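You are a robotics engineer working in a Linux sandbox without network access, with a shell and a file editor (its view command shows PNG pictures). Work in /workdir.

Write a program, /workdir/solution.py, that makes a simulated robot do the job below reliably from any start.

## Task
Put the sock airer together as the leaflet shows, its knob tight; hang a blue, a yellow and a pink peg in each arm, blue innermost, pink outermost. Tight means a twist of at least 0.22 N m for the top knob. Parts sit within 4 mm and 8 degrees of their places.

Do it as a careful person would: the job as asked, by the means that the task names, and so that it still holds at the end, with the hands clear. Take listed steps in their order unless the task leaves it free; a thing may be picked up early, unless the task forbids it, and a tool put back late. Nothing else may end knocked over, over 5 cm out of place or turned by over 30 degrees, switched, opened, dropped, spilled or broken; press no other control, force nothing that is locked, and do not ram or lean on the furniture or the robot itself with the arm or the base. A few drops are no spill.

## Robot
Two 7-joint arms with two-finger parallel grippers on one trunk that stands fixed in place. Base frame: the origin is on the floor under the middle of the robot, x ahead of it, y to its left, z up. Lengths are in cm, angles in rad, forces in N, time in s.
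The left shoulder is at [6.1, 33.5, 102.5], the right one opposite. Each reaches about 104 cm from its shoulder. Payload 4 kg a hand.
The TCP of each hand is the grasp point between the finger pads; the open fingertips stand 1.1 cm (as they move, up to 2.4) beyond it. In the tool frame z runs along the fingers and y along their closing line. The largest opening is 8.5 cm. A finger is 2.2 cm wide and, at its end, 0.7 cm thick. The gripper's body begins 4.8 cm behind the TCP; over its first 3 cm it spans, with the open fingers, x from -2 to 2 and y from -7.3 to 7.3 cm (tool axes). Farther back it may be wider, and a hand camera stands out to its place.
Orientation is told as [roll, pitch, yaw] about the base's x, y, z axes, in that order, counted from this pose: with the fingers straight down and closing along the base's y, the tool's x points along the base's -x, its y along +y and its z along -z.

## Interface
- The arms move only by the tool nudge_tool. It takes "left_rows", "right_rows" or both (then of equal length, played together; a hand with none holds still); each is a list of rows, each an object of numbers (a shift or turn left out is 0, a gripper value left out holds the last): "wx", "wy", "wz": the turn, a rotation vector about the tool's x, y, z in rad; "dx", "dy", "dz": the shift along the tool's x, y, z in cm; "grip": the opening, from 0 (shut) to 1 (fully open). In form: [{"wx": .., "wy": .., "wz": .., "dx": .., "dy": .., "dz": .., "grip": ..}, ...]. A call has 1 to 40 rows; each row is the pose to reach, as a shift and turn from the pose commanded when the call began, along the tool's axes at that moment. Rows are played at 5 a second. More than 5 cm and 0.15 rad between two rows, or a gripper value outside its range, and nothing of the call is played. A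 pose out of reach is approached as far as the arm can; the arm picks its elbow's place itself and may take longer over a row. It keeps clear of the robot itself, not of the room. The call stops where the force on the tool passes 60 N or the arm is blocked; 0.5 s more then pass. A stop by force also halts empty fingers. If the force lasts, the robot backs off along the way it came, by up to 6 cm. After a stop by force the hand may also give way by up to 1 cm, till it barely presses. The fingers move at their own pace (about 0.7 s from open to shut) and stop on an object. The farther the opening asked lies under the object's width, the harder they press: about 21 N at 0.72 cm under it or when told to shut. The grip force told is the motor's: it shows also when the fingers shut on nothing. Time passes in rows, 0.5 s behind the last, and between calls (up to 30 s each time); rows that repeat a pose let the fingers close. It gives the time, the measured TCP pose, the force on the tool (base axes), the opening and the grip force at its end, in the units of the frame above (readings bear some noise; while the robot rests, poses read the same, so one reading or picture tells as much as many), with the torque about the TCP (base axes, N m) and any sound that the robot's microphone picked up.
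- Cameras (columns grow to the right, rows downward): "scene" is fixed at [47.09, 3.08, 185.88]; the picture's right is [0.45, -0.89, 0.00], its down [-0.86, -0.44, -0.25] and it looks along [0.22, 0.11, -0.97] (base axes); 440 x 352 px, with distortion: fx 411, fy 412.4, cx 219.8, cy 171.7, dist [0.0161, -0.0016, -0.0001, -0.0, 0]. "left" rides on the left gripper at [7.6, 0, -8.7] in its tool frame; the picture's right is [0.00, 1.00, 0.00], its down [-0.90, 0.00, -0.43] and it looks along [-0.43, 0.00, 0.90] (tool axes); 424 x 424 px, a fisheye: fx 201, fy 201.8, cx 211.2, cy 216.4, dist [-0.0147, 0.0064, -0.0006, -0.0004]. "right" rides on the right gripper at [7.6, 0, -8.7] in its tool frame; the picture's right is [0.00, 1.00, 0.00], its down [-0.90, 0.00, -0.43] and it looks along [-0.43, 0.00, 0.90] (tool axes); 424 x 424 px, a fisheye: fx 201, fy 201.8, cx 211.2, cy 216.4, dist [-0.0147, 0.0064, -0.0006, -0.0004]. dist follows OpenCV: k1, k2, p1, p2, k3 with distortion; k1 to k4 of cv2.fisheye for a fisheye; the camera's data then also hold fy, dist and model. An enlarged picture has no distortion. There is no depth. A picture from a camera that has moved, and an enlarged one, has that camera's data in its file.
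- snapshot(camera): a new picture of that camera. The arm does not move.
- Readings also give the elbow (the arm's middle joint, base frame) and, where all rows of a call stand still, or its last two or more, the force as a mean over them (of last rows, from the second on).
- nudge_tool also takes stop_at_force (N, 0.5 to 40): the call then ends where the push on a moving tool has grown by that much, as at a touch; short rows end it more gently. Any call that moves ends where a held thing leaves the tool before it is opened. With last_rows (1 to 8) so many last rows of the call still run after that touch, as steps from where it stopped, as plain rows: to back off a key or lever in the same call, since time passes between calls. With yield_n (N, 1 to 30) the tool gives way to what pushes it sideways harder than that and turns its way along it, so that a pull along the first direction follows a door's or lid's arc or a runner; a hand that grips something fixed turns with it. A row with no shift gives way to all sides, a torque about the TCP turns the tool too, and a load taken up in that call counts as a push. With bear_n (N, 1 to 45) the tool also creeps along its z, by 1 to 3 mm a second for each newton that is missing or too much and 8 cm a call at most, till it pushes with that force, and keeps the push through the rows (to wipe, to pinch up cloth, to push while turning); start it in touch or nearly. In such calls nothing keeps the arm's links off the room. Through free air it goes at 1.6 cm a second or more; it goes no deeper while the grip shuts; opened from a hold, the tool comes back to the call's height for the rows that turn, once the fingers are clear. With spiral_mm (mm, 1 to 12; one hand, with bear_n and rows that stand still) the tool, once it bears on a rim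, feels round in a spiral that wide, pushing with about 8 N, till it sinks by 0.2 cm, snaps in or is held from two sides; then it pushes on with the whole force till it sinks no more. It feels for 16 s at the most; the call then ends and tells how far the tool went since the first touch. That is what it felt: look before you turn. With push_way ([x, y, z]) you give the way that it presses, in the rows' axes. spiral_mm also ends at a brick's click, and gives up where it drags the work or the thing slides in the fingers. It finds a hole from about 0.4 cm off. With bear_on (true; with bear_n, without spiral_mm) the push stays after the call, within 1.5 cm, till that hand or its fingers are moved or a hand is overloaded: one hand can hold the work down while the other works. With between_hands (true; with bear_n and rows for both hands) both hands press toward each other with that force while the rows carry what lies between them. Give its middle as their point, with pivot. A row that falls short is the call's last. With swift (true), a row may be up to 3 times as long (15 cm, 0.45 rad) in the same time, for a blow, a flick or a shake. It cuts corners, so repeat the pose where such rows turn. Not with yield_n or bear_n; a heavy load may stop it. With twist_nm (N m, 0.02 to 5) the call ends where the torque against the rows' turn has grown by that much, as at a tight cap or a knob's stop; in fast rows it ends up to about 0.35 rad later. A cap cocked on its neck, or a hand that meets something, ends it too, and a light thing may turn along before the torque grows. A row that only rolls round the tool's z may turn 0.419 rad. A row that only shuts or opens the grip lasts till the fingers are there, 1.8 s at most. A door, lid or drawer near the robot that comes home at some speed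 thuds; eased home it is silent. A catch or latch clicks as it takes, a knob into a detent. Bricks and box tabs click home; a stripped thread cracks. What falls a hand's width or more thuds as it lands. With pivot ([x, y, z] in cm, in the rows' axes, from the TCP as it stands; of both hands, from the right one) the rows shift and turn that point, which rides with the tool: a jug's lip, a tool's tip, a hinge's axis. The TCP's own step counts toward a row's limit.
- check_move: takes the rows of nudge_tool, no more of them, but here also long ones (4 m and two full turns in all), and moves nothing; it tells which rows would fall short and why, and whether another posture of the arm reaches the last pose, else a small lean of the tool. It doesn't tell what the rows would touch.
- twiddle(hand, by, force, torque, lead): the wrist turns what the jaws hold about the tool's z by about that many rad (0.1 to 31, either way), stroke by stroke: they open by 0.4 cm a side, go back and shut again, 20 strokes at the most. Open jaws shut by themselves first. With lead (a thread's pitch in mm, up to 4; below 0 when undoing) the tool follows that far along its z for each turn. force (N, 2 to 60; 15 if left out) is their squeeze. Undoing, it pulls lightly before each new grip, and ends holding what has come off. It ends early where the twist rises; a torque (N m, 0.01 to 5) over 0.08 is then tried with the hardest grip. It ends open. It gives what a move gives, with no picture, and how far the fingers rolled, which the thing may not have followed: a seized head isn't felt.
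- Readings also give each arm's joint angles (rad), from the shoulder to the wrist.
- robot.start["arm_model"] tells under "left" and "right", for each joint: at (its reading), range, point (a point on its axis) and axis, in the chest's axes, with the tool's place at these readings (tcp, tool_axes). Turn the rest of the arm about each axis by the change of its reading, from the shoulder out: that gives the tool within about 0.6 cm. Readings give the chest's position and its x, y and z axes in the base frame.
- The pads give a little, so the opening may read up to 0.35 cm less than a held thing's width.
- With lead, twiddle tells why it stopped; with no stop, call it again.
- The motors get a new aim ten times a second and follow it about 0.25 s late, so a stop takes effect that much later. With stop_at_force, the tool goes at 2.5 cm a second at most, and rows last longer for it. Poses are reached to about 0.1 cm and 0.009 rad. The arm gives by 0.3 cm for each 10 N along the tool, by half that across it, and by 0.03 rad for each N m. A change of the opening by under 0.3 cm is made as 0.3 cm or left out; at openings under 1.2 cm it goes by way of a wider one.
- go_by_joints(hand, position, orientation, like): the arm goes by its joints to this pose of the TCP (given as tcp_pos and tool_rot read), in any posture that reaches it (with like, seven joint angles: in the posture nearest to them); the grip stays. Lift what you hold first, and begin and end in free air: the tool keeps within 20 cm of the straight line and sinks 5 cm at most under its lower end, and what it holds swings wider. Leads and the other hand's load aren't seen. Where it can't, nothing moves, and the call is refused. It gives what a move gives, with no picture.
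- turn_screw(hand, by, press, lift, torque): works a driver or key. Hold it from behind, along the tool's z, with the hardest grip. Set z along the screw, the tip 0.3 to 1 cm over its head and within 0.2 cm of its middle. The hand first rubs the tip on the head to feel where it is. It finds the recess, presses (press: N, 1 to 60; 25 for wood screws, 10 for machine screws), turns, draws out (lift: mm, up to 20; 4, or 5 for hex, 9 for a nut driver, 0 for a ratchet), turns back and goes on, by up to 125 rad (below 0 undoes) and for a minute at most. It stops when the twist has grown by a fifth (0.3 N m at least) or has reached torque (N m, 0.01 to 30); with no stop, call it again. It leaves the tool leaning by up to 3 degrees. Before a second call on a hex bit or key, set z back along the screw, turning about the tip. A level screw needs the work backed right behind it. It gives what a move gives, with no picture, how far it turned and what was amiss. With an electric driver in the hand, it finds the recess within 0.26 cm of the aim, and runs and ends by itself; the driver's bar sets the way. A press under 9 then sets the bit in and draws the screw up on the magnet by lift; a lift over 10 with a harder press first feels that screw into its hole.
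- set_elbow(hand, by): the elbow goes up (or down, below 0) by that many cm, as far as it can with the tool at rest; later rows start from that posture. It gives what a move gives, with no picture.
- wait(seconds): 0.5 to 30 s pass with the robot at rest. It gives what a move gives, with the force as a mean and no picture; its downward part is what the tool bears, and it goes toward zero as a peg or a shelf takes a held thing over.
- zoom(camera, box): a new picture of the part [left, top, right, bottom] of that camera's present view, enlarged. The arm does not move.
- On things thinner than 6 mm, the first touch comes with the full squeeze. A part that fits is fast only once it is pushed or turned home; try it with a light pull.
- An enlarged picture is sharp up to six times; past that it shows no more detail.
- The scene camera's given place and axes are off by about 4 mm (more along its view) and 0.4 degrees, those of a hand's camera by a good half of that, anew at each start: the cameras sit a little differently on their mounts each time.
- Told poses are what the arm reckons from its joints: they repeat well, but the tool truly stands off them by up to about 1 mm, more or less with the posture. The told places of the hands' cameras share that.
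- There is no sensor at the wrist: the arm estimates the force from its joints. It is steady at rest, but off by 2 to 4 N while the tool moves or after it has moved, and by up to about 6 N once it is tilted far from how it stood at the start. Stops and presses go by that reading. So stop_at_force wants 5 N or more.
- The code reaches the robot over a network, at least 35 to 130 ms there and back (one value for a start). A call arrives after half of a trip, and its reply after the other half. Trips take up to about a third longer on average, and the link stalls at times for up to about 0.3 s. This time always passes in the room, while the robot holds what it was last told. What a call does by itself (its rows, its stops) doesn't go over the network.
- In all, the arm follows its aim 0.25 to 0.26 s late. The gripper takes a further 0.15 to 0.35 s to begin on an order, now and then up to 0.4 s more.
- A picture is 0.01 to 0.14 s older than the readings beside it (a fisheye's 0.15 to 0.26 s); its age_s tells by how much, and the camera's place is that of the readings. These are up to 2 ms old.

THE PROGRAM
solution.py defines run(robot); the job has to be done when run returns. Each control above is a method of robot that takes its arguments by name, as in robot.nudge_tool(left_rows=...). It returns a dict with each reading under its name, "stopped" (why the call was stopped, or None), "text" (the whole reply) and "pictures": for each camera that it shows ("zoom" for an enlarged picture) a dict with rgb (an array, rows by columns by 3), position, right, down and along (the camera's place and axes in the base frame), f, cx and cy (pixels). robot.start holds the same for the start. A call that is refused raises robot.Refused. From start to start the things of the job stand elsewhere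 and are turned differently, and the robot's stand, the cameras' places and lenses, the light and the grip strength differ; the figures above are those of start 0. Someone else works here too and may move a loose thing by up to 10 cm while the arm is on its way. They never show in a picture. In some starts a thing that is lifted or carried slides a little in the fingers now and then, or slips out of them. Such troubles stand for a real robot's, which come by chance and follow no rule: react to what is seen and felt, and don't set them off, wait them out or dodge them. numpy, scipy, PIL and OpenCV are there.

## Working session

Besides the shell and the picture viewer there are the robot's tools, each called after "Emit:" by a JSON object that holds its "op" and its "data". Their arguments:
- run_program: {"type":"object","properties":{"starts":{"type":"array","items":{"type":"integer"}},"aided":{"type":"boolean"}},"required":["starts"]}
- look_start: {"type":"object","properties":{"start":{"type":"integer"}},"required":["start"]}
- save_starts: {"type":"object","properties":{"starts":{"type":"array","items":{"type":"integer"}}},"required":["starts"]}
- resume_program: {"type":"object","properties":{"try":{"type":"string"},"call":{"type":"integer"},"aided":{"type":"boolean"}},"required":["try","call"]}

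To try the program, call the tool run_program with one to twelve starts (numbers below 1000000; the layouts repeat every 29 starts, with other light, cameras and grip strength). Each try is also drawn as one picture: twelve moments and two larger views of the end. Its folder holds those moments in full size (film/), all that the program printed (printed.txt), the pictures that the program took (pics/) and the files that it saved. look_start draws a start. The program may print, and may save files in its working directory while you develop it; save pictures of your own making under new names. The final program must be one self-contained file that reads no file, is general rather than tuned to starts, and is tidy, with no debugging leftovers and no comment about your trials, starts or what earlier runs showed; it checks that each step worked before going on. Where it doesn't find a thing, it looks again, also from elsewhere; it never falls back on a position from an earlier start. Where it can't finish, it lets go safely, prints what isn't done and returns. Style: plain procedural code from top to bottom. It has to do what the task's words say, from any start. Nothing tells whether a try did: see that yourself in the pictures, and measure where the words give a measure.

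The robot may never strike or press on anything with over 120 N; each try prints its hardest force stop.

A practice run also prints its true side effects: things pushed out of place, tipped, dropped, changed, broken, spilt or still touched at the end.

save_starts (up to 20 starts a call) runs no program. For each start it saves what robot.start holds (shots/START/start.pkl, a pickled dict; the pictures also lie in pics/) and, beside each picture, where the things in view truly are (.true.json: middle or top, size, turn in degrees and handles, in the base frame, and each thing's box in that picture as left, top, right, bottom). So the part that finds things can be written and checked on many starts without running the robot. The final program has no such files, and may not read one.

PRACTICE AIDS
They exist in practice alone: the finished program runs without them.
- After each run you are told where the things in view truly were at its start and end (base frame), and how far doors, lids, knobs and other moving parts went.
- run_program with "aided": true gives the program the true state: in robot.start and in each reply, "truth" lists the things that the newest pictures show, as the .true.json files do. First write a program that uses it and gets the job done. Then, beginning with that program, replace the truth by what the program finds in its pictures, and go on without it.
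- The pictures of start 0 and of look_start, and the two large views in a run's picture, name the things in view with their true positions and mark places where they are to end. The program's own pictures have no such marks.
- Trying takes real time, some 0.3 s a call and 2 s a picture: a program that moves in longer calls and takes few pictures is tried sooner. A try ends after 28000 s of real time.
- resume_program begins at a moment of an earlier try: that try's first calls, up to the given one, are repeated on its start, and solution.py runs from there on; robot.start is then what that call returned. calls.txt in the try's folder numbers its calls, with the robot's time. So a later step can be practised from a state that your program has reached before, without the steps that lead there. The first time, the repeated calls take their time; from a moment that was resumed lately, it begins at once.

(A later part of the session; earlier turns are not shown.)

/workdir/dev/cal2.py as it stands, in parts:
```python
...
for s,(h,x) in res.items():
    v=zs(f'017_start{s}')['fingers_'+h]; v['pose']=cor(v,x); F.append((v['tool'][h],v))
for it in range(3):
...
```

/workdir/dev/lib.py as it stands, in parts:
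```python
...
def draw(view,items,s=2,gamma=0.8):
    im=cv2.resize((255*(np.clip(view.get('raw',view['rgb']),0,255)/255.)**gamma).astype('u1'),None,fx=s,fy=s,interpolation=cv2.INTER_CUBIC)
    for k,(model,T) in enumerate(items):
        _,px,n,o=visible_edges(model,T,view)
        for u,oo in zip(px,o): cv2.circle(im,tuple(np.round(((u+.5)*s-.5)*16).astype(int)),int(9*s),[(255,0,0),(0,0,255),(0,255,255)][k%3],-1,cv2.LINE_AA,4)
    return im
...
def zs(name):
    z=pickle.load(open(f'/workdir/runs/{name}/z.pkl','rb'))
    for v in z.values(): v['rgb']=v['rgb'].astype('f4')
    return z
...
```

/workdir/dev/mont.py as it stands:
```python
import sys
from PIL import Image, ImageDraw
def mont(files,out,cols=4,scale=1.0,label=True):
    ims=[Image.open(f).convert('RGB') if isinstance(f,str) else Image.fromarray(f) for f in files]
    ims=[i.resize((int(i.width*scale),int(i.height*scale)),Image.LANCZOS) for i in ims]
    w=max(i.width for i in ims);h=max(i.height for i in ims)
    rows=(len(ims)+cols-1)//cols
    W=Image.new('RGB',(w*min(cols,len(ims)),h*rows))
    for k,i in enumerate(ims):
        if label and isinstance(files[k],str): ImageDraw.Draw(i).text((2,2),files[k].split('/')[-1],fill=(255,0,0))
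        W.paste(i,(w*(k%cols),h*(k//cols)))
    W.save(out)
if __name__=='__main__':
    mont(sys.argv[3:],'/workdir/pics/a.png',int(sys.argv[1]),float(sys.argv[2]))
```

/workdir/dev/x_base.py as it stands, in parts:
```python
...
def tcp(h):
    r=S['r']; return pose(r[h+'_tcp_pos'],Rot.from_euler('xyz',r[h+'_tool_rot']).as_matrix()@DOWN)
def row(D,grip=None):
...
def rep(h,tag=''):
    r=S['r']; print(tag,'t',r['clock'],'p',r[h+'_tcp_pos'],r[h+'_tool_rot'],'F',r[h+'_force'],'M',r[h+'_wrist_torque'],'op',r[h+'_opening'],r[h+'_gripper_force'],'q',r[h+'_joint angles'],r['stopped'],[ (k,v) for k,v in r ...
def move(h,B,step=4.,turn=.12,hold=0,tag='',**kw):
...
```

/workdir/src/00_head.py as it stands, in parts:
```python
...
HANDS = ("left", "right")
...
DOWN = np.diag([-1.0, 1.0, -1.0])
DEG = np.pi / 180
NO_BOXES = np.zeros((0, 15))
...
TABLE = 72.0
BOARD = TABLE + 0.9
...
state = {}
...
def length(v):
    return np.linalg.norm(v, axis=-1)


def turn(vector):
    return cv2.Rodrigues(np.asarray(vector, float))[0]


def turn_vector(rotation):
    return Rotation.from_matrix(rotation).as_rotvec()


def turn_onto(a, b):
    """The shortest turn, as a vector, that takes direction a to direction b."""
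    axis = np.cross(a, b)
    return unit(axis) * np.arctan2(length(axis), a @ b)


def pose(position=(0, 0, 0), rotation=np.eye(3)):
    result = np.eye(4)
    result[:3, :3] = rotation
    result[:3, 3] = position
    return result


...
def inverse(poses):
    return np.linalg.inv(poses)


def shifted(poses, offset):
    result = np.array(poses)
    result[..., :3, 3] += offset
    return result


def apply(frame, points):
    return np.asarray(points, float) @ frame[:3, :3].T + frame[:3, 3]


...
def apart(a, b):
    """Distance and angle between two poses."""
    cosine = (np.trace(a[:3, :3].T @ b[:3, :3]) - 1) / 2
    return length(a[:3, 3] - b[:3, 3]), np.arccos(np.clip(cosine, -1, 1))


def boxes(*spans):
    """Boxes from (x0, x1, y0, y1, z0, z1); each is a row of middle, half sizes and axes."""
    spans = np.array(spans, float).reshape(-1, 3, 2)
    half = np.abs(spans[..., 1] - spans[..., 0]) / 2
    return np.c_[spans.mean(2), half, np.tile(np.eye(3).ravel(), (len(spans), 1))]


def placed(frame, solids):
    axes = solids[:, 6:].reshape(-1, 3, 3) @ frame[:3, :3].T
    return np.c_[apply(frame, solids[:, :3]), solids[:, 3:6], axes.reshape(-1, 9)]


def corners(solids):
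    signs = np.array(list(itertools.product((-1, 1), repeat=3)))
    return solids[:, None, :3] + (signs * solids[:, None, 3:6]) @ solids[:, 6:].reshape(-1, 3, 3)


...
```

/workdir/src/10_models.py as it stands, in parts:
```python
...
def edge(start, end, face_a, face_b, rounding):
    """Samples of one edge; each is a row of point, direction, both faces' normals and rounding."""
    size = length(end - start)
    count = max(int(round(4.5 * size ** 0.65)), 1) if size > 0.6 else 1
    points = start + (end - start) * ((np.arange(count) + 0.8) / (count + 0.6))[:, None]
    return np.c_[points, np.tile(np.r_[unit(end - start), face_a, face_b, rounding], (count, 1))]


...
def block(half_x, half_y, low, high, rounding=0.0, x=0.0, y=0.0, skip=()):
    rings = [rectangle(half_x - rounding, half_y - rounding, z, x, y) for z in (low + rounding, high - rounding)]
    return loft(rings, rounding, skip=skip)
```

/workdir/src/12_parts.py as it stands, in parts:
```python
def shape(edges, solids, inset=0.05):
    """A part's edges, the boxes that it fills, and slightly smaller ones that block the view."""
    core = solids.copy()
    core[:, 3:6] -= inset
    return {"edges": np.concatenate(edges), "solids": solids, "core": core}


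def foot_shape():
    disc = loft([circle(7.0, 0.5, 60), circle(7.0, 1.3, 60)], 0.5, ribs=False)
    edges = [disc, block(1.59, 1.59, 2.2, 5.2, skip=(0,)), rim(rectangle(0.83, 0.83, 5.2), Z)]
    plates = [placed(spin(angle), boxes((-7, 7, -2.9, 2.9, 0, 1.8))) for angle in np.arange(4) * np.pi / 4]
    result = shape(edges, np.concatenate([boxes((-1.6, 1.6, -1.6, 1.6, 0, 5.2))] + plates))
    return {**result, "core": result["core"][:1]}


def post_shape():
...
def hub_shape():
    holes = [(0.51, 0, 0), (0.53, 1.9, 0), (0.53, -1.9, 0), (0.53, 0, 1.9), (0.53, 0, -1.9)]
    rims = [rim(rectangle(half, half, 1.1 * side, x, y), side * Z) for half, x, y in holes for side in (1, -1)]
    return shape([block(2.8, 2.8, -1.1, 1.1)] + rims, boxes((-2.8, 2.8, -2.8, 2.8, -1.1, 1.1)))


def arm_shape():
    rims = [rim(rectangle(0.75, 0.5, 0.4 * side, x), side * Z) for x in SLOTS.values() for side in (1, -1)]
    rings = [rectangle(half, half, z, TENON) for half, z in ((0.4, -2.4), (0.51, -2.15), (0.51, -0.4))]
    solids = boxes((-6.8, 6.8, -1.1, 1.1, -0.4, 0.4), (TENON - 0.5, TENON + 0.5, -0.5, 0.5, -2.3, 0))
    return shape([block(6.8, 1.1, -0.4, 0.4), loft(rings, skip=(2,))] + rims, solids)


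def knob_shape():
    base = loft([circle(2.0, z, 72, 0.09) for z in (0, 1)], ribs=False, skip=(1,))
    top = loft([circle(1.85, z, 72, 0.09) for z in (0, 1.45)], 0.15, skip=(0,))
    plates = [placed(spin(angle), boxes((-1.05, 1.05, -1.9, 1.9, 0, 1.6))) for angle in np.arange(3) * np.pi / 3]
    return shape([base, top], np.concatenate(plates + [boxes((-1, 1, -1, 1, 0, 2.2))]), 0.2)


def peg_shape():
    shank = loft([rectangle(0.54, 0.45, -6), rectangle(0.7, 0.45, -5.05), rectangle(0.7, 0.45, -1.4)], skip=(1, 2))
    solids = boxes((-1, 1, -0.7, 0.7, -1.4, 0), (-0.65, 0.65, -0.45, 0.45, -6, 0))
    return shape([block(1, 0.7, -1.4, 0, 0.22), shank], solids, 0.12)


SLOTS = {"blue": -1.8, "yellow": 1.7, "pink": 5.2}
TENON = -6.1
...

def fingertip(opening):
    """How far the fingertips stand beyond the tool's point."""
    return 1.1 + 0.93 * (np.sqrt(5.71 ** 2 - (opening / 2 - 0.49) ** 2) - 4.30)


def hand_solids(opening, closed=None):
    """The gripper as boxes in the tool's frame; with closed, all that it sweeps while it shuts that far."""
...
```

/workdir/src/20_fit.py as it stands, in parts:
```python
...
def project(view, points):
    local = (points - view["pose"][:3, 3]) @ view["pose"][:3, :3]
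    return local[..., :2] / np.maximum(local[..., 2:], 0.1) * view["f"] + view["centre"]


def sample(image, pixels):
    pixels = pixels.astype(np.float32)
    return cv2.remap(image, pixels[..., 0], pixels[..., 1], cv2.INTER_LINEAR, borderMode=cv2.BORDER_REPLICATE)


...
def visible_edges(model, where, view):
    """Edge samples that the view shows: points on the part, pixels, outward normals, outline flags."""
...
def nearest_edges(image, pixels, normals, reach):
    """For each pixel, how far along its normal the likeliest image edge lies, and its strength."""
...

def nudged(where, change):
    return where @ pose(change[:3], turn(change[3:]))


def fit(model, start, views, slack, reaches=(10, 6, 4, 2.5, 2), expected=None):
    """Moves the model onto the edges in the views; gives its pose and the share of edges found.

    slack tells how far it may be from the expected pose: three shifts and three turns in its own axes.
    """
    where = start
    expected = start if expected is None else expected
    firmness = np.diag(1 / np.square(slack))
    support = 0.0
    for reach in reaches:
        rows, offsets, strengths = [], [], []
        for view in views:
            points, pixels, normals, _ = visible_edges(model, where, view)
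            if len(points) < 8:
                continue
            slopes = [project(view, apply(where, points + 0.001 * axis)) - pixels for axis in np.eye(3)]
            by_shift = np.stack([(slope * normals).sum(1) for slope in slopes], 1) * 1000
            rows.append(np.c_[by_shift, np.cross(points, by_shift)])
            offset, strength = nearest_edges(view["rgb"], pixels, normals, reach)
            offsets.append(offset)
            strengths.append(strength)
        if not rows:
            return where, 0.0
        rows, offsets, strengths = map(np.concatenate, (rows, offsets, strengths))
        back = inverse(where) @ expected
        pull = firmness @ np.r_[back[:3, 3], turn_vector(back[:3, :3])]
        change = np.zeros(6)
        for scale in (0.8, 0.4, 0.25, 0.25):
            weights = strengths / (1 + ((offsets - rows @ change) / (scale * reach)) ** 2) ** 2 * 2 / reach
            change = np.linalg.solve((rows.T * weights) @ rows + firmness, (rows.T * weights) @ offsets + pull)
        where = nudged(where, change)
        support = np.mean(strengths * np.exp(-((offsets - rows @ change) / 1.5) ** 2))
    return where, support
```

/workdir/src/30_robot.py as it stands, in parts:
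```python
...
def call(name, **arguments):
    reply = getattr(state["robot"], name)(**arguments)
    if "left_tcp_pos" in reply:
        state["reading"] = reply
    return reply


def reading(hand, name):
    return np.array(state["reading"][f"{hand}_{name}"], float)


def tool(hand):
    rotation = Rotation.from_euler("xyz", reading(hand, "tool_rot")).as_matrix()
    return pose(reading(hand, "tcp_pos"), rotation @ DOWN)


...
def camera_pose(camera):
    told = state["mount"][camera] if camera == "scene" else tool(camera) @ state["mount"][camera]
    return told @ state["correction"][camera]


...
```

View /workdir/pics/a.png

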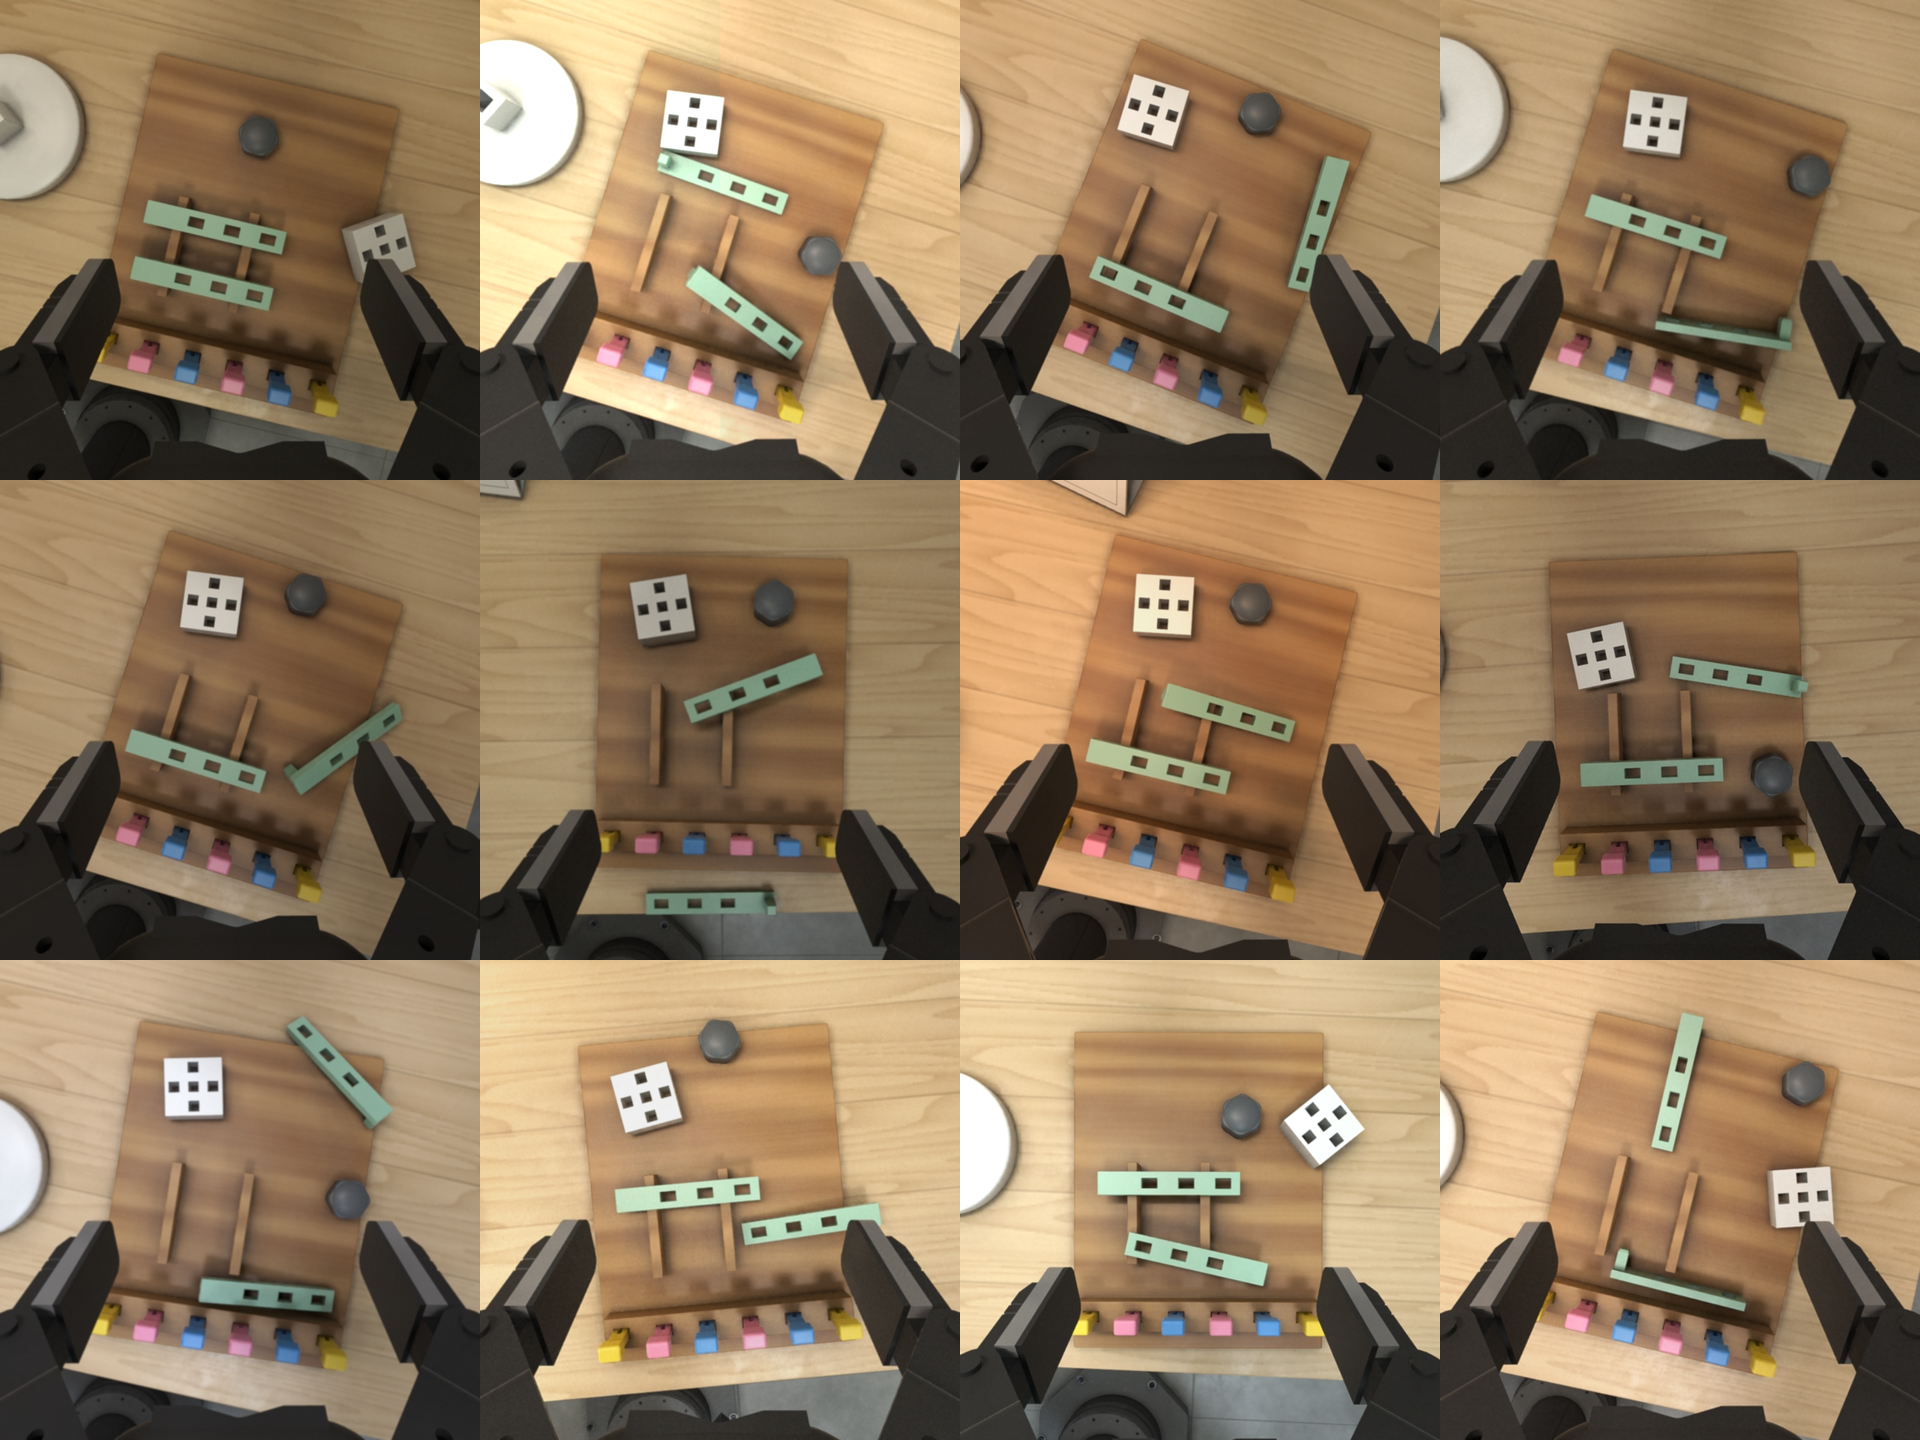

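```bash
cd /workdir && python3 - <<'E'
s=open('src/12_parts.py').read()
s=s.replace('''def shape(edges, solids, inset=0.05):
    """A part's edges, the boxes that it fills, and slightly smaller ones that block the view."""
    core = solids.copy()
    core[:, 3:6] -= inset
    return {"edges": np.concatenate(edges), "solids": solids, "core": core}
''','''def shape(edges, solids, inset=0.05):
    """A part's edges, the boxes that it fills, and slightly smaller ones that block the view."""
    edges = np.concatenate(edges)
    middle = (edges[:, :3].min(0) + edges[:, :3].max(0)) / 2
    return {"edges": edges, "solids": solids, "core": grown(solids, -inset), "middle": middle,
            "radius": length(edges[:, :3] - middle).max()}
''')
a=s.index('SLOTS = {'); b=s.index('def fingertip')
s=s[:a]+'''def blocks_shape(*spans):
    edges = [block((x1 - x0) / 2, (y1 - y0) / 2, z0, z1, 0, (x0 + x1) / 2, (y0 + y1) / 2)
             for x0, x1, y0, y1, z0, z1 in spans]
    return shape(edges, boxes(*spans))


def fingers_shape():
    """The outline of the open gripper as its camera sees it."""
    lines = np.array([[(-1.1, 4.285, -2.6), (-1.1, 4.285, 0.5)], [(1.1, 4.95, -2.6), (1.1, 4.95, 0.5)],
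                      [(1.03, 4.4, 0.85), (1.03, 5.01, 0.85)], [(-0.6, 4.285, 1.1), (0.6, 4.285, 1.1)],
                      [(0.886, 0.8, -4.8), (0.886, 1.5, -4.8)], [(-1.7, 4.73, -2.55), (-1.7, 3.33, -4.1)]])
    return shape([edge(a, b, X, -X, 0) for a, b in np.r_[lines, lines * (1, -1, 1)]], NO_BOXES)


def joined(pieces):
    """One shape from pairs of a shape and its pose."""
    edges = [np.c_[apply(where, model["edges"][:, :3]),
                   (model["edges"][:, 3:12].reshape(-1, 3, 3) @ where[:3, :3].T).reshape(-1, 9),
                   model["edges"][:, 12]] for model, where in pieces]
    return shape(edges, np.concatenate([placed(where, model["core"]) for model, where in pieces]), 0)


SLOTS = {"blue": -1.8, "yellow": 1.7, "pink": 5.2}
TENON = -6.1
SHAPES = {"foot": foot_shape(), "post": post_shape(), "hub": hub_shape(), "arm": arm_shape(),
          "knob": knob_shape(), "peg": peg_shape(), "fingers": fingers_shape(),
          "stand": blocks_shape((-1.8, 1.8, -1.8, 1.8, 0, 1.7)),
          "board": blocks_shape((-13, 13, -3.7, 29.2, -0.9, 0), (-12.25, 12.25, -1.5, 1.5, 0, 1.95),
                                (-6.85, -5.95, 5.25, 15.15, 0, 2.4), (0.25, 1.15, 5.25, 15.15, 0, 2.4))}
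RACK_PLACES = [pose((4.2 * k - 10.5, 0, 6)) for k in range(6)]
STAND_PLACE = pose((5, 22.7, 0))


'''+s[b:]
open('src/12_parts.py','w').write(s)
s=open('src/00_head.py').read()
s=s.replace('''def corners(solids)''','''def grown(solids, margin):
    return np.c_[solids[:, :3], solids[:, 3:6] + margin, solids[:, 6:]]


def corners(solids)''')
open('src/00_head.py','w').write(s)

s=open('src/20_fit.py').read()
a=s.index('def nudged')
s=s[:a]+'''def nudged(where, change):
    return where @ pose(change[:3], turn(change[3:]))


def pixel_scale(view, point):
    return view["f"] / max((point - view["pose"][:3, 3]) @ view["pose"][:3, 2], 1)


def fit(model, where, view, expected, slack, about, reaches):
    """Moves the model onto the edges in the view.

    slack tells how far it may be from the expected pose: three shifts and three turns in the frame about.
    """
    firmness = np.diag(1 / np.square(slack))
    for reach in reaches:
        points, pixels, normals, _ = visible_edges(model, where, view)
        if len(points) < 8:
            break
        points = apply(where, points)
        slopes = [project(view, points + 0.001 * axis) - pixels for axis in about[:3, :3].T]
        by_shift = np.stack([(slope * normals).sum(1) for slope in slopes], 1) * 1000
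        rows = np.c_[by_shift, np.cross(apply(inverse(about), points), by_shift)]
        offsets, strengths = nearest_edges(view["rgb"], pixels, normals, reach)
        back = inverse(about) @ expected @ inverse(where) @ about
        pull = firmness @ np.r_[back[:3, 3], turn_vector(back[:3, :3])]
        change = np.zeros(6)
        for scale in (0.8, 0.4, 0.25, 0.25):
            weights = strengths / (1 + ((offsets - rows @ change) / (scale * reach)) ** 2) ** 2 * 0.5 / reach
            change = np.linalg.solve((rows.T * weights) @ rows + firmness, (rows.T * weights) @ offsets + pull)
        where = nudged(about, change) @ inverse(about) @ where
    return where


GREY = [(0, 0.7, 0, 0.18), (0, -0.5, 0, 0.15), (1, -0.35, 0, 0.1), (-1, 0.35, 0, 0.1)]
# Each colour is a set of bounds on log(green / red), log(blue / red) and log(green).
COLOURS = {"mint": [(1, 0, 0, -0.06), (1, -0.6, 0, -0.09)], "blue": [(0, 0.5, 0, -0.14)],
           "pink": [(-1, 0, 0, -0.14), (-1.35, 1, 0, -0.06)], "brown": [(0, -0.7, 0, -0.36)],
           "yellow": [(1.15, -0.5, 0, -0.19), (0, -0.5, 0, -0.25)], "steel": [(0, 0, 0, 1)],
           "white": GREY + [(0, 0, 0.3, -1.27)], "dark": GREY + [(0, 0, -0.3, 1.48)]}


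def chroma(rgb):
    red, green, blue = np.moveaxis(np.log(rgb + 4), -1, 0)
    return np.stack([green - red, blue - red, green], -1)


def tinted(view, colour):
    """The view's picture with a fourth layer that tells, from 0 to 1, where it has that colour."""
    bounds = np.array(COLOURS[colour], np.float32)
    if "chroma" not in view:
        view["chroma"] = chroma(view["rgb"])
    margin = np.min([view["chroma"] @ bound[:3] + bound[3] for bound in bounds], 0)
    return np.dstack([view["rgb"], np.clip(margin / 0.08 + 0.5, 0, 1)])


def rating(model, where, view, layers):
    """The share of the model's edges that the view shows in their place, with the right colour inside."""
    _, pixels, normals, outline = visible_edges(model, where, view)
    if len(pixels) < 8:
        return 0.0
    offsets, strengths = nearest_edges(view["rgb"], pixels, normals, 2.5)
    inside, outside = sample(layers, np.array([pixels - 3 * normals, pixels + 3 * normals]))[..., 3]
    colour = np.where(outline, inside, np.maximum(inside, outside))
    weights = np.where(outline, 1, 0.5)
    return weights @ (strengths * np.exp(-(offsets / 1.5) ** 2) * (0.2 + 0.8 * colour)) / (weights.sum() + 8)


def slid(model, guess, view, layers, span):
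    """The guess, shifted across the view to where colour and contrast suit it best, and a score."""
    _, pixels, normals, outline = visible_edges(model, guess, view)
    if outline.sum() < 8:
        return guess, 0.0
    scale = pixel_scale(view, apply(guess, model["middle"]))
    grain = np.clip(span / 7, 0.1, 0.35)
    steps = np.arange(-round(span / grain), round(span / grain) + 1) * grain
    shifts = np.stack(np.meshgrid(steps, steps), -1).reshape(-1, 1, 2)
    pixels, normals = (values[outline][::outline.sum() // 70 + 1] for values in (pixels, normals))
    inside, outside = (sample(layers, pixels + scale * (shifts + side * grain * normals)) for side in (-1, 1))
    contrast = np.square(inside - outside)[..., :3].sum(-1)
    scores = (inside[..., 3] * (1 - 0.5 * outside[..., 3]) * contrast / (contrast + 400)).mean(1)
    return shifted(guess, view["pose"][:3, :2] @ shifts[scores.argmax(), 0]), scores.max()


def locate(model, guesses, view, layers, span, slack, about=None):
    """The pose near one of the guesses that fits the view best, and its rating."""
    def settled(start, guess):
        middle = pose(apply(start, model["middle"]))
        reach = np.clip(0.45 * pixel_scale(view, middle[:3, 3]), 6, 12)
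        where = fit(model, start, view, guess, slack, middle if about is None else about,
                    (reach, 0.7 * reach, 4, 2.5, 2))
        return rating(model, where, view, layers), where, guess

    rough = sorted(((*slid(model, guess, view, layers, span), guess) for guess in guesses), key=lambda r: -r[1])
    best = max((settled(start, guess) for start, _, guess in rough[:16]), key=lambda result: result[0])
    chance = np.random.default_rng(0)
    scatter = np.minimum(slack, (0.2, 0.2, 0.3, 0.12, 0.12, 0.08))
    for _ in range(8):
        frame = pose(apply(best[1], model["middle"])) if about is None else about
        start = nudged(frame, chance.normal(size=6) * scatter) @ inverse(frame) @ best[1]
        best = max(best, settled(start, best[2]), key=lambda result: result[0])
    return best[1], best[0]


'''
open('src/20_fit.py','w').write(s)
E
cat > src/40_survey.py <<'E'
# ---------------------------------------------------------------- finding the things

# The ways in which each kind of thing can lie, as turns from upright.
RESTS = {"board": [0 * X], "foot": [0 * X], "post": [90 * DEG * X], "hub": [0 * X, 90 * DEG * X],
         "arm": [k * 45 * DEG * X for k in range(8)], "knob": [0 * X, 90 * DEG * X, 180 * DEG * X],
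         "peg": [90 * DEG * X, 90 * DEG * Y, 180 * DEG * X]}
LEVEL = (10, 10, 0.6, 0.002, 0.002, 0.5)
TUMBLED = (10, 10, 1.0, 0.3, 0.3, 0.5)
STANDING = (1, 1, 0.03, 0.01, 0.01, 0.05)
SEEN = 0.4


def things(*statuses, kind=None):
    return [thing for thing in state["things"] if thing["status"] in statuses and kind in (None, thing["kind"])]


def add_thing(kind, colour, where=np.eye(4), status="missing"):
    name = f"{colour} peg" if kind == "peg" else kind
    state["things"].append({"number": len(state["things"]), "name": name, "kind": kind, "colour": colour,
                            "pose": where, "status": status, "standing": False})


def middle_of(thing):
    return apply(thing["pose"], SHAPES[thing["kind"]]["middle"])


def solids_of(group, key="solids"):
    return np.concatenate([NO_BOXES] + [placed(thing["pose"], SHAPES[thing["kind"]][key]) for thing in group])


def screened(view, *subjects):
    """The view, knowing of all that may hide the subjects in it."""
    others = [thing for thing in things("loose", "fitted", "held") if thing not in subjects]
    fingers = [placed(tool(hand), hand_solids(reading(hand, "opening"))[:7 if hand == view["camera"] else None])
               for hand in HANDS]
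    view["blockers"] = np.concatenate([solids_of(others, "core")] + fingers)
    return view


def in_sight(thing, view):
    """The share of a thing's edges that nothing hides in the view."""
    model = SHAPES[thing["kind"]]
    free = {**view, "blockers": NO_BOXES, "f": 1.0, "centre": np.full(2, 100.0)}
    shown, total = (len(visible_edges(model, thing["pose"], one)[0]) for one in (screened(view, thing), free))
    return shown / max(total, 1)


def laid(kind, point, rotation):
    """The pose of a thing that lies turned that way with its middle over the point."""
    where = pose(point - rotation @ SHAPES[kind]["middle"], rotation)
    ground = TABLE if kind in ("board", "foot") else BOARD
    return shifted(where, Z * (ground - corners(placed(where, SHAPES[kind]["solids"]))[..., 2].min()))


def levelled(kind, where):
    """The pose, turned about the thing's middle until its steepest axis is upright."""
    axis = where[:3, np.abs(where[2, :3]).argmax()]
    middle = pose(apply(where, SHAPES[kind]["middle"]))
    return middle @ pose(rotation=turn(turn_onto(axis * np.sign(axis[2]), Z))) @ inverse(middle) @ where


def locate_lying(kind, guesses, view, layers, span):
    """Like locate, for a thing that lies flat unless the view clearly tells otherwise."""
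    if kind in ("board", "foot"):
        return locate(SHAPES[kind], guesses, view, layers, span, (10, 10, 0.01) + LEVEL[3:])
    free = locate(SHAPES[kind], guesses, view, layers, span, TUMBLED)
    flat = locate(SHAPES[kind], [levelled(kind, free[0])], view, layers, 0.3, LEVEL)
    return flat if flat[1] > free[1] - 0.03 else free


def find_again(thing, view, span=1.5):
    """Measures a loose thing near its last place; tells whether it is there."""
    kind, layers = thing["kind"], tinted(view, thing["colour"])
    if thing["standing"]:
        where, quality = locate(SHAPES[kind], [thing["pose"]], screened(view, thing), layers, span, STANDING)
    else:
        turns = {"arm": [turn(Z * yaw) @ turn(roll) for yaw in (0, np.pi) for roll in RESTS["arm"]],
                 "peg": [np.eye(3), turn(Z * 90 * DEG)]}.get(kind, [np.eye(3)])
        guesses = [thing["pose"] @ pose(rotation=rotation) for rotation in turns]
        where, quality = locate_lying(kind, guesses, screened(view, thing), layers, span)
    thing["quality"] = quality
    if quality > SEEN:
        thing["pose"] = where
    return quality > SEEN


def blot(view, layers, solids):
    """Takes the colour out of the view where the solids are."""
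    mask = np.ones(layers.shape[:2], np.uint8)
    for outline in project(view, corners(solids)):
        cv2.fillConvexPoly(mask, cv2.convexHull(np.clip(outline, -9999, 9999).astype(np.int32)), 0)
    layers[..., 3] *= mask


def blobs(view, layers, kind):
    """Where on the table patches of colour lie that could be a thing of that kind."""
    eye = view["pose"]
    area = {"board": 600, "foot": 170, "hub": 24, "arm": 18, "knob": 12, "peg": 5, "post": 20}[kind]
    mask = cv2.morphologyEx((layers[..., 3] > 0.5).astype(np.uint8), cv2.MORPH_OPEN, np.ones((5, 5), np.uint8))
    found = []
    for contour in cv2.findContours(mask, cv2.RETR_LIST, cv2.CHAIN_APPROX_SIMPLE)[0]:
        centre, sides, _ = cv2.minAreaRect(contour)
        ray = eye[:3, :3] @ np.r_[(centre - view["centre"]) / view["f"], 1]
        point = eye[:3, 3] + ray * (BOARD + 1 - eye[2, 3]) / min(ray[2], -0.05)
        scale = pixel_scale(view, point)
        if 0.3 < cv2.contourArea(contour) / scale ** 2 / area < 12 and (kind == "board" or on_table(point)):
            found.append((point, np.clip(abs(max(sides) / scale / 2 - SHAPES[kind]["radius"]) + 1.5, 2, 12)))
    return found


def on_table(point):
    places = [apply(inverse(board["pose"]), point) for board in things("loose", kind="board")]
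    return any(abs(x) < 36 and -12 < y < 42 for x, y, _ in places)


def seek(group, view):
    """Looks all over the view for missing things that are alike."""
    kind, colour = group[0]["kind"], group[0]["colour"]
    layers = tinted(view, colour)
    blot(view, layers, grown(solids_of(t for t in things("loose", "fitted") if t["colour"] == colour), 0.35))
    yaws = np.linspace(0, 2 * np.pi, int(7 * SHAPES[kind]["radius"]), endpoint=False)
    for thing in group:
        best, where = SEEN, None
        for point, span in blobs(view, layers, kind):
            guesses = [laid(kind, point, turn(Z * yaw) @ turn(rest)) for rest in RESTS[kind] for yaw in yaws]
            candidate, quality = locate_lying(kind, guesses, screened(view), layers, span)
            if quality > best:
                best, where = quality, candidate
            if best > 0.62:
                break
        if where is None:
            return
        thing.update(pose=where, status="loose", standing=False, quality=best)
        blot(view, layers, grown(solids_of([thing]), 0.35))


def seek_standing(group, view):
    """Looks for pegs in the racks, or for the post in its stand."""
    kind, layers = group[0]["kind"], tinted(view, group[0]["colour"])
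    group = list(group)
    for board in things("loose", kind="board"):
        for place in RACK_PLACES if kind == "peg" else [STAND_PLACE]:
            guess = board["pose"] @ place
            if group and all(apart(guess, thing["pose"])[0] > 2 for thing in things("loose", kind=kind)):
                where, quality = locate(SHAPES[kind], [guess], screened(view), layers, 0.7, STANDING)
                if quality > SEEN:
                    group.pop().update(pose=where, status="loose", standing=True, quality=quality)


def survey(view):
    """Measures anew the loose things that the view shows well, and seeks the missing ones in it."""
    for thing in things("loose"):
        if in_sight(thing, view) > 0.6 and not find_again(thing, view):
            thing["status"] = "missing"
    for name in dict.fromkeys(thing["name"] for thing in things("missing")):
        for search in (seek_standing, seek):
            group = [thing for thing in things("missing") if thing["name"] == name]
            if group and (search is seek or group[0]["kind"] in ("peg", "post")):
                search(group, view)


def balance(view):
    """Sets the camera's colours so that the table's wood, the brighter half of the view, has its true hue."""
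    values = chroma(view["rgb"]).reshape(-1, 3)
    green, blue, _ = np.median(values[values[:, 2] >= np.median(values[:, 2])], 0) - (-0.16, -0.43, 0)
    gains = np.exp([green, 0, green - blue]).astype(np.float32)
    state["gains"][view["camera"]] *= gains
    view["rgb"] *= gains


def align(view, model, where, colour, span, slack):
    """Corrects the camera's place by how far a model whose pose is known seems to be off."""
    eye = camera_pose(view["camera"])
    found, quality = locate(model, [where], view, tinted(view, colour), span, slack, eye)
    if quality > SEEN:
        state["correction"][view["camera"]] @= inverse(eye) @ where @ inverse(found) @ eye
    return quality > SEEN


def list_things():
    state["things"] = []
    for kind, colour, count in (("board", "brown", 2), ("foot", "white", 1), ("post", "steel", 1),
                                ("hub", "white", 1), *(("peg", colour, 4) for colour in SLOTS),
                                ("arm", "mint", 4), ("knob", "dark", 1)):
        for _ in range(count):
            add_thing(kind, colour)


E
cat > dev/sv.py <<'E'
from lib import *
import lib
def setup(v):
    state['reading']={}
    for h in HANDS:
        T=v['tool'][h]; state['reading'].update({h+'_tcp_pos':T[:3,3],h+'_tool_rot':Rotation.from_matrix(T[:3,:3]@DOWN).as_euler('xyz'),h+'_opening':v['opening'][h]})
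def report(T):
    o=[]
    for t in state['things']:
        if t['status']=='missing': o.append('MISSING '+t['name']); continue
        c=[u for u in T if t['kind'] in u['name'] and (t['kind']!='peg' or t['colour'] in u['name'])]
        m=apply(t['pose'],{'arm':(0,0,-1),'peg':(0,0,-3),'post':(0,0,8.95),'foot':(0,0,2.6)}.get(t['kind'],(0,0,0)))
        s='%s %.2f'%(t['name'][:4],t['quality'])
        if c:
            u=min(c,key=lambda u:length(u['centre']-m)); e=length(u['centre']-m)
            if t['kind']=='peg' and e>3: continue
            s+=' e%.2f'%e
            if t['kind'] in('arm','hub'): s+=' t%d/%d'%(np.arccos(np.clip(t['pose'][2,2],-1,1))/DEG+.5,u['tilt'])
            if t['kind']=='arm': s+=' y%d'%((np.arctan2(t['pose'][1,0],t['pose'][0,0])/DEG-u['yaw']+180)%360-180)
        if t['kind']=='knob': s+=' z%.2f t%d'%(m[2],np.arccos(np.clip(t['pose'][2,2],-1,1))/DEG+.5)
        if t['kind']=='peg': o.append((t['quality'],e))
        else: o.append(s)
    p=np.array([x for x in o if not isinstance(x,str)])
    print(' | '.join(x for x in o if isinstance(x,str)),'| pegs %.2f e%.2f'%(p[:,0].min(),p[:,1].max()) if len(p) else '')
def load(s,verbose=True):
    z=zs(f'017_start{s}'); T=z['scene']['truth']; list_things(); state['gains']={c:np.ones(3,'f4') for c in('scene',)+HANDS}
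    v=z['scene']; setup(v); c=dict(v,rgb=v['rgb'][588:1372,588:1372].copy()); balance(c); v['rgb']*=state['gains']['scene']
    t=time.time(); survey(v); print(s,'scene %.0fs'%(time.time()-t),[t['name'] for t in things('missing')],'min q %.2f'%min(t['quality'] for t in things('loose')))
    if verbose: report(T)
    ims=[]
    for h in HANDS:
        f,v=z['fingers_'+h],z['board_'+h]; setup(v); balance(v); f['rgb']*=state['gains'][h]
        W,q=locate(SHAPES['fingers'],[f['tool'][h]@pose([0,0,d]) for d in (-.3,0,.3)],f,tinted(f,'steel'),.7,(.3,.3,.3,.005,.005,.005),f['pose'])
        v['pose']=f['tool'][h]@inverse(W)@v['pose']; survey(v)
        if q<.55: print('fingers',q)
        ims.append(draw(screened(v,*state['things']),[(SHAPES[t['kind']],t['pose']) for t in things('loose')],1))
    report(T); pickle.dump(state['things'],open(f'/tmp/things{s}.pkl','wb')); return ims
if __name__=='__main__':
    o=[]
    for s in sys.argv[2:]: o+=load(int(s),int(sys.argv[1]))
    mont(o[:4],'pics/a.png',2,1)
E
python3 dev/sv.py 1 8 15
```

```text
8 scene 19s [] min q 0.61
boar 0.77 | boar 0.76 | foot 0.89 e0.33 | post 0.71 e0.17 | hub 0.92 e0.86 t0/0 | arm 0.91 e0.55 t95/90 y0 | arm 0.84 e1.41 t4/5 y0 | arm 0.80 e1.30 t11/13 y0 | arm 0.82 e0.55 t180/180 y0 | knob 0.69 z74.93 t180 | pegs 0.61 e0.52
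boar 0.75 | boar 0.68 | foot 0.89 e0.33 | post 0.71 e0.11 | hub 0.88 e0.13 t0/0 | arm 0.76 e2.33 t108/90 y179 | arm 0.91 e0.03 t4/5 y0 | arm 0.80 e1.30 t11/13 y0 | arm 0.84 e2.14 t13/180 y0 | knob 0.83 z74.17 t180 | pegs 0.61 e0.35
15 scene 21s [] min q 0.60
boar 0.69 | boar 0.64 | foot 0.70 e0.06 | post 0.75 e0.13 | hub 0.88 e0.32 t0/0 | arm 0.71 e2.02 t108/72 y0 | arm 0.89 e0.62 t0/0 y0 | arm 0.80 e0.32 t12/9 y0 | arm 0.82 e0.40 t7/9 y-1 | knob 0.79 z72.80 t0 | pegs 0.60 e0.24
boar 0.76 | boar 0.68 | foot 0.70 e0.06 | post 0.76 e0.10 | hub 0.80 e0.19 t0/0 | arm 0.85 e0.68 t92/72 y0 | arm 0.74 e0.20 t0/0 y0 | arm 0.75 e0.23 t9/9 y0 | arm 0.89 e0.25 t8/9 y0 | knob 0.65 z72.96 t0 | pegs 0.61 e0.24
```

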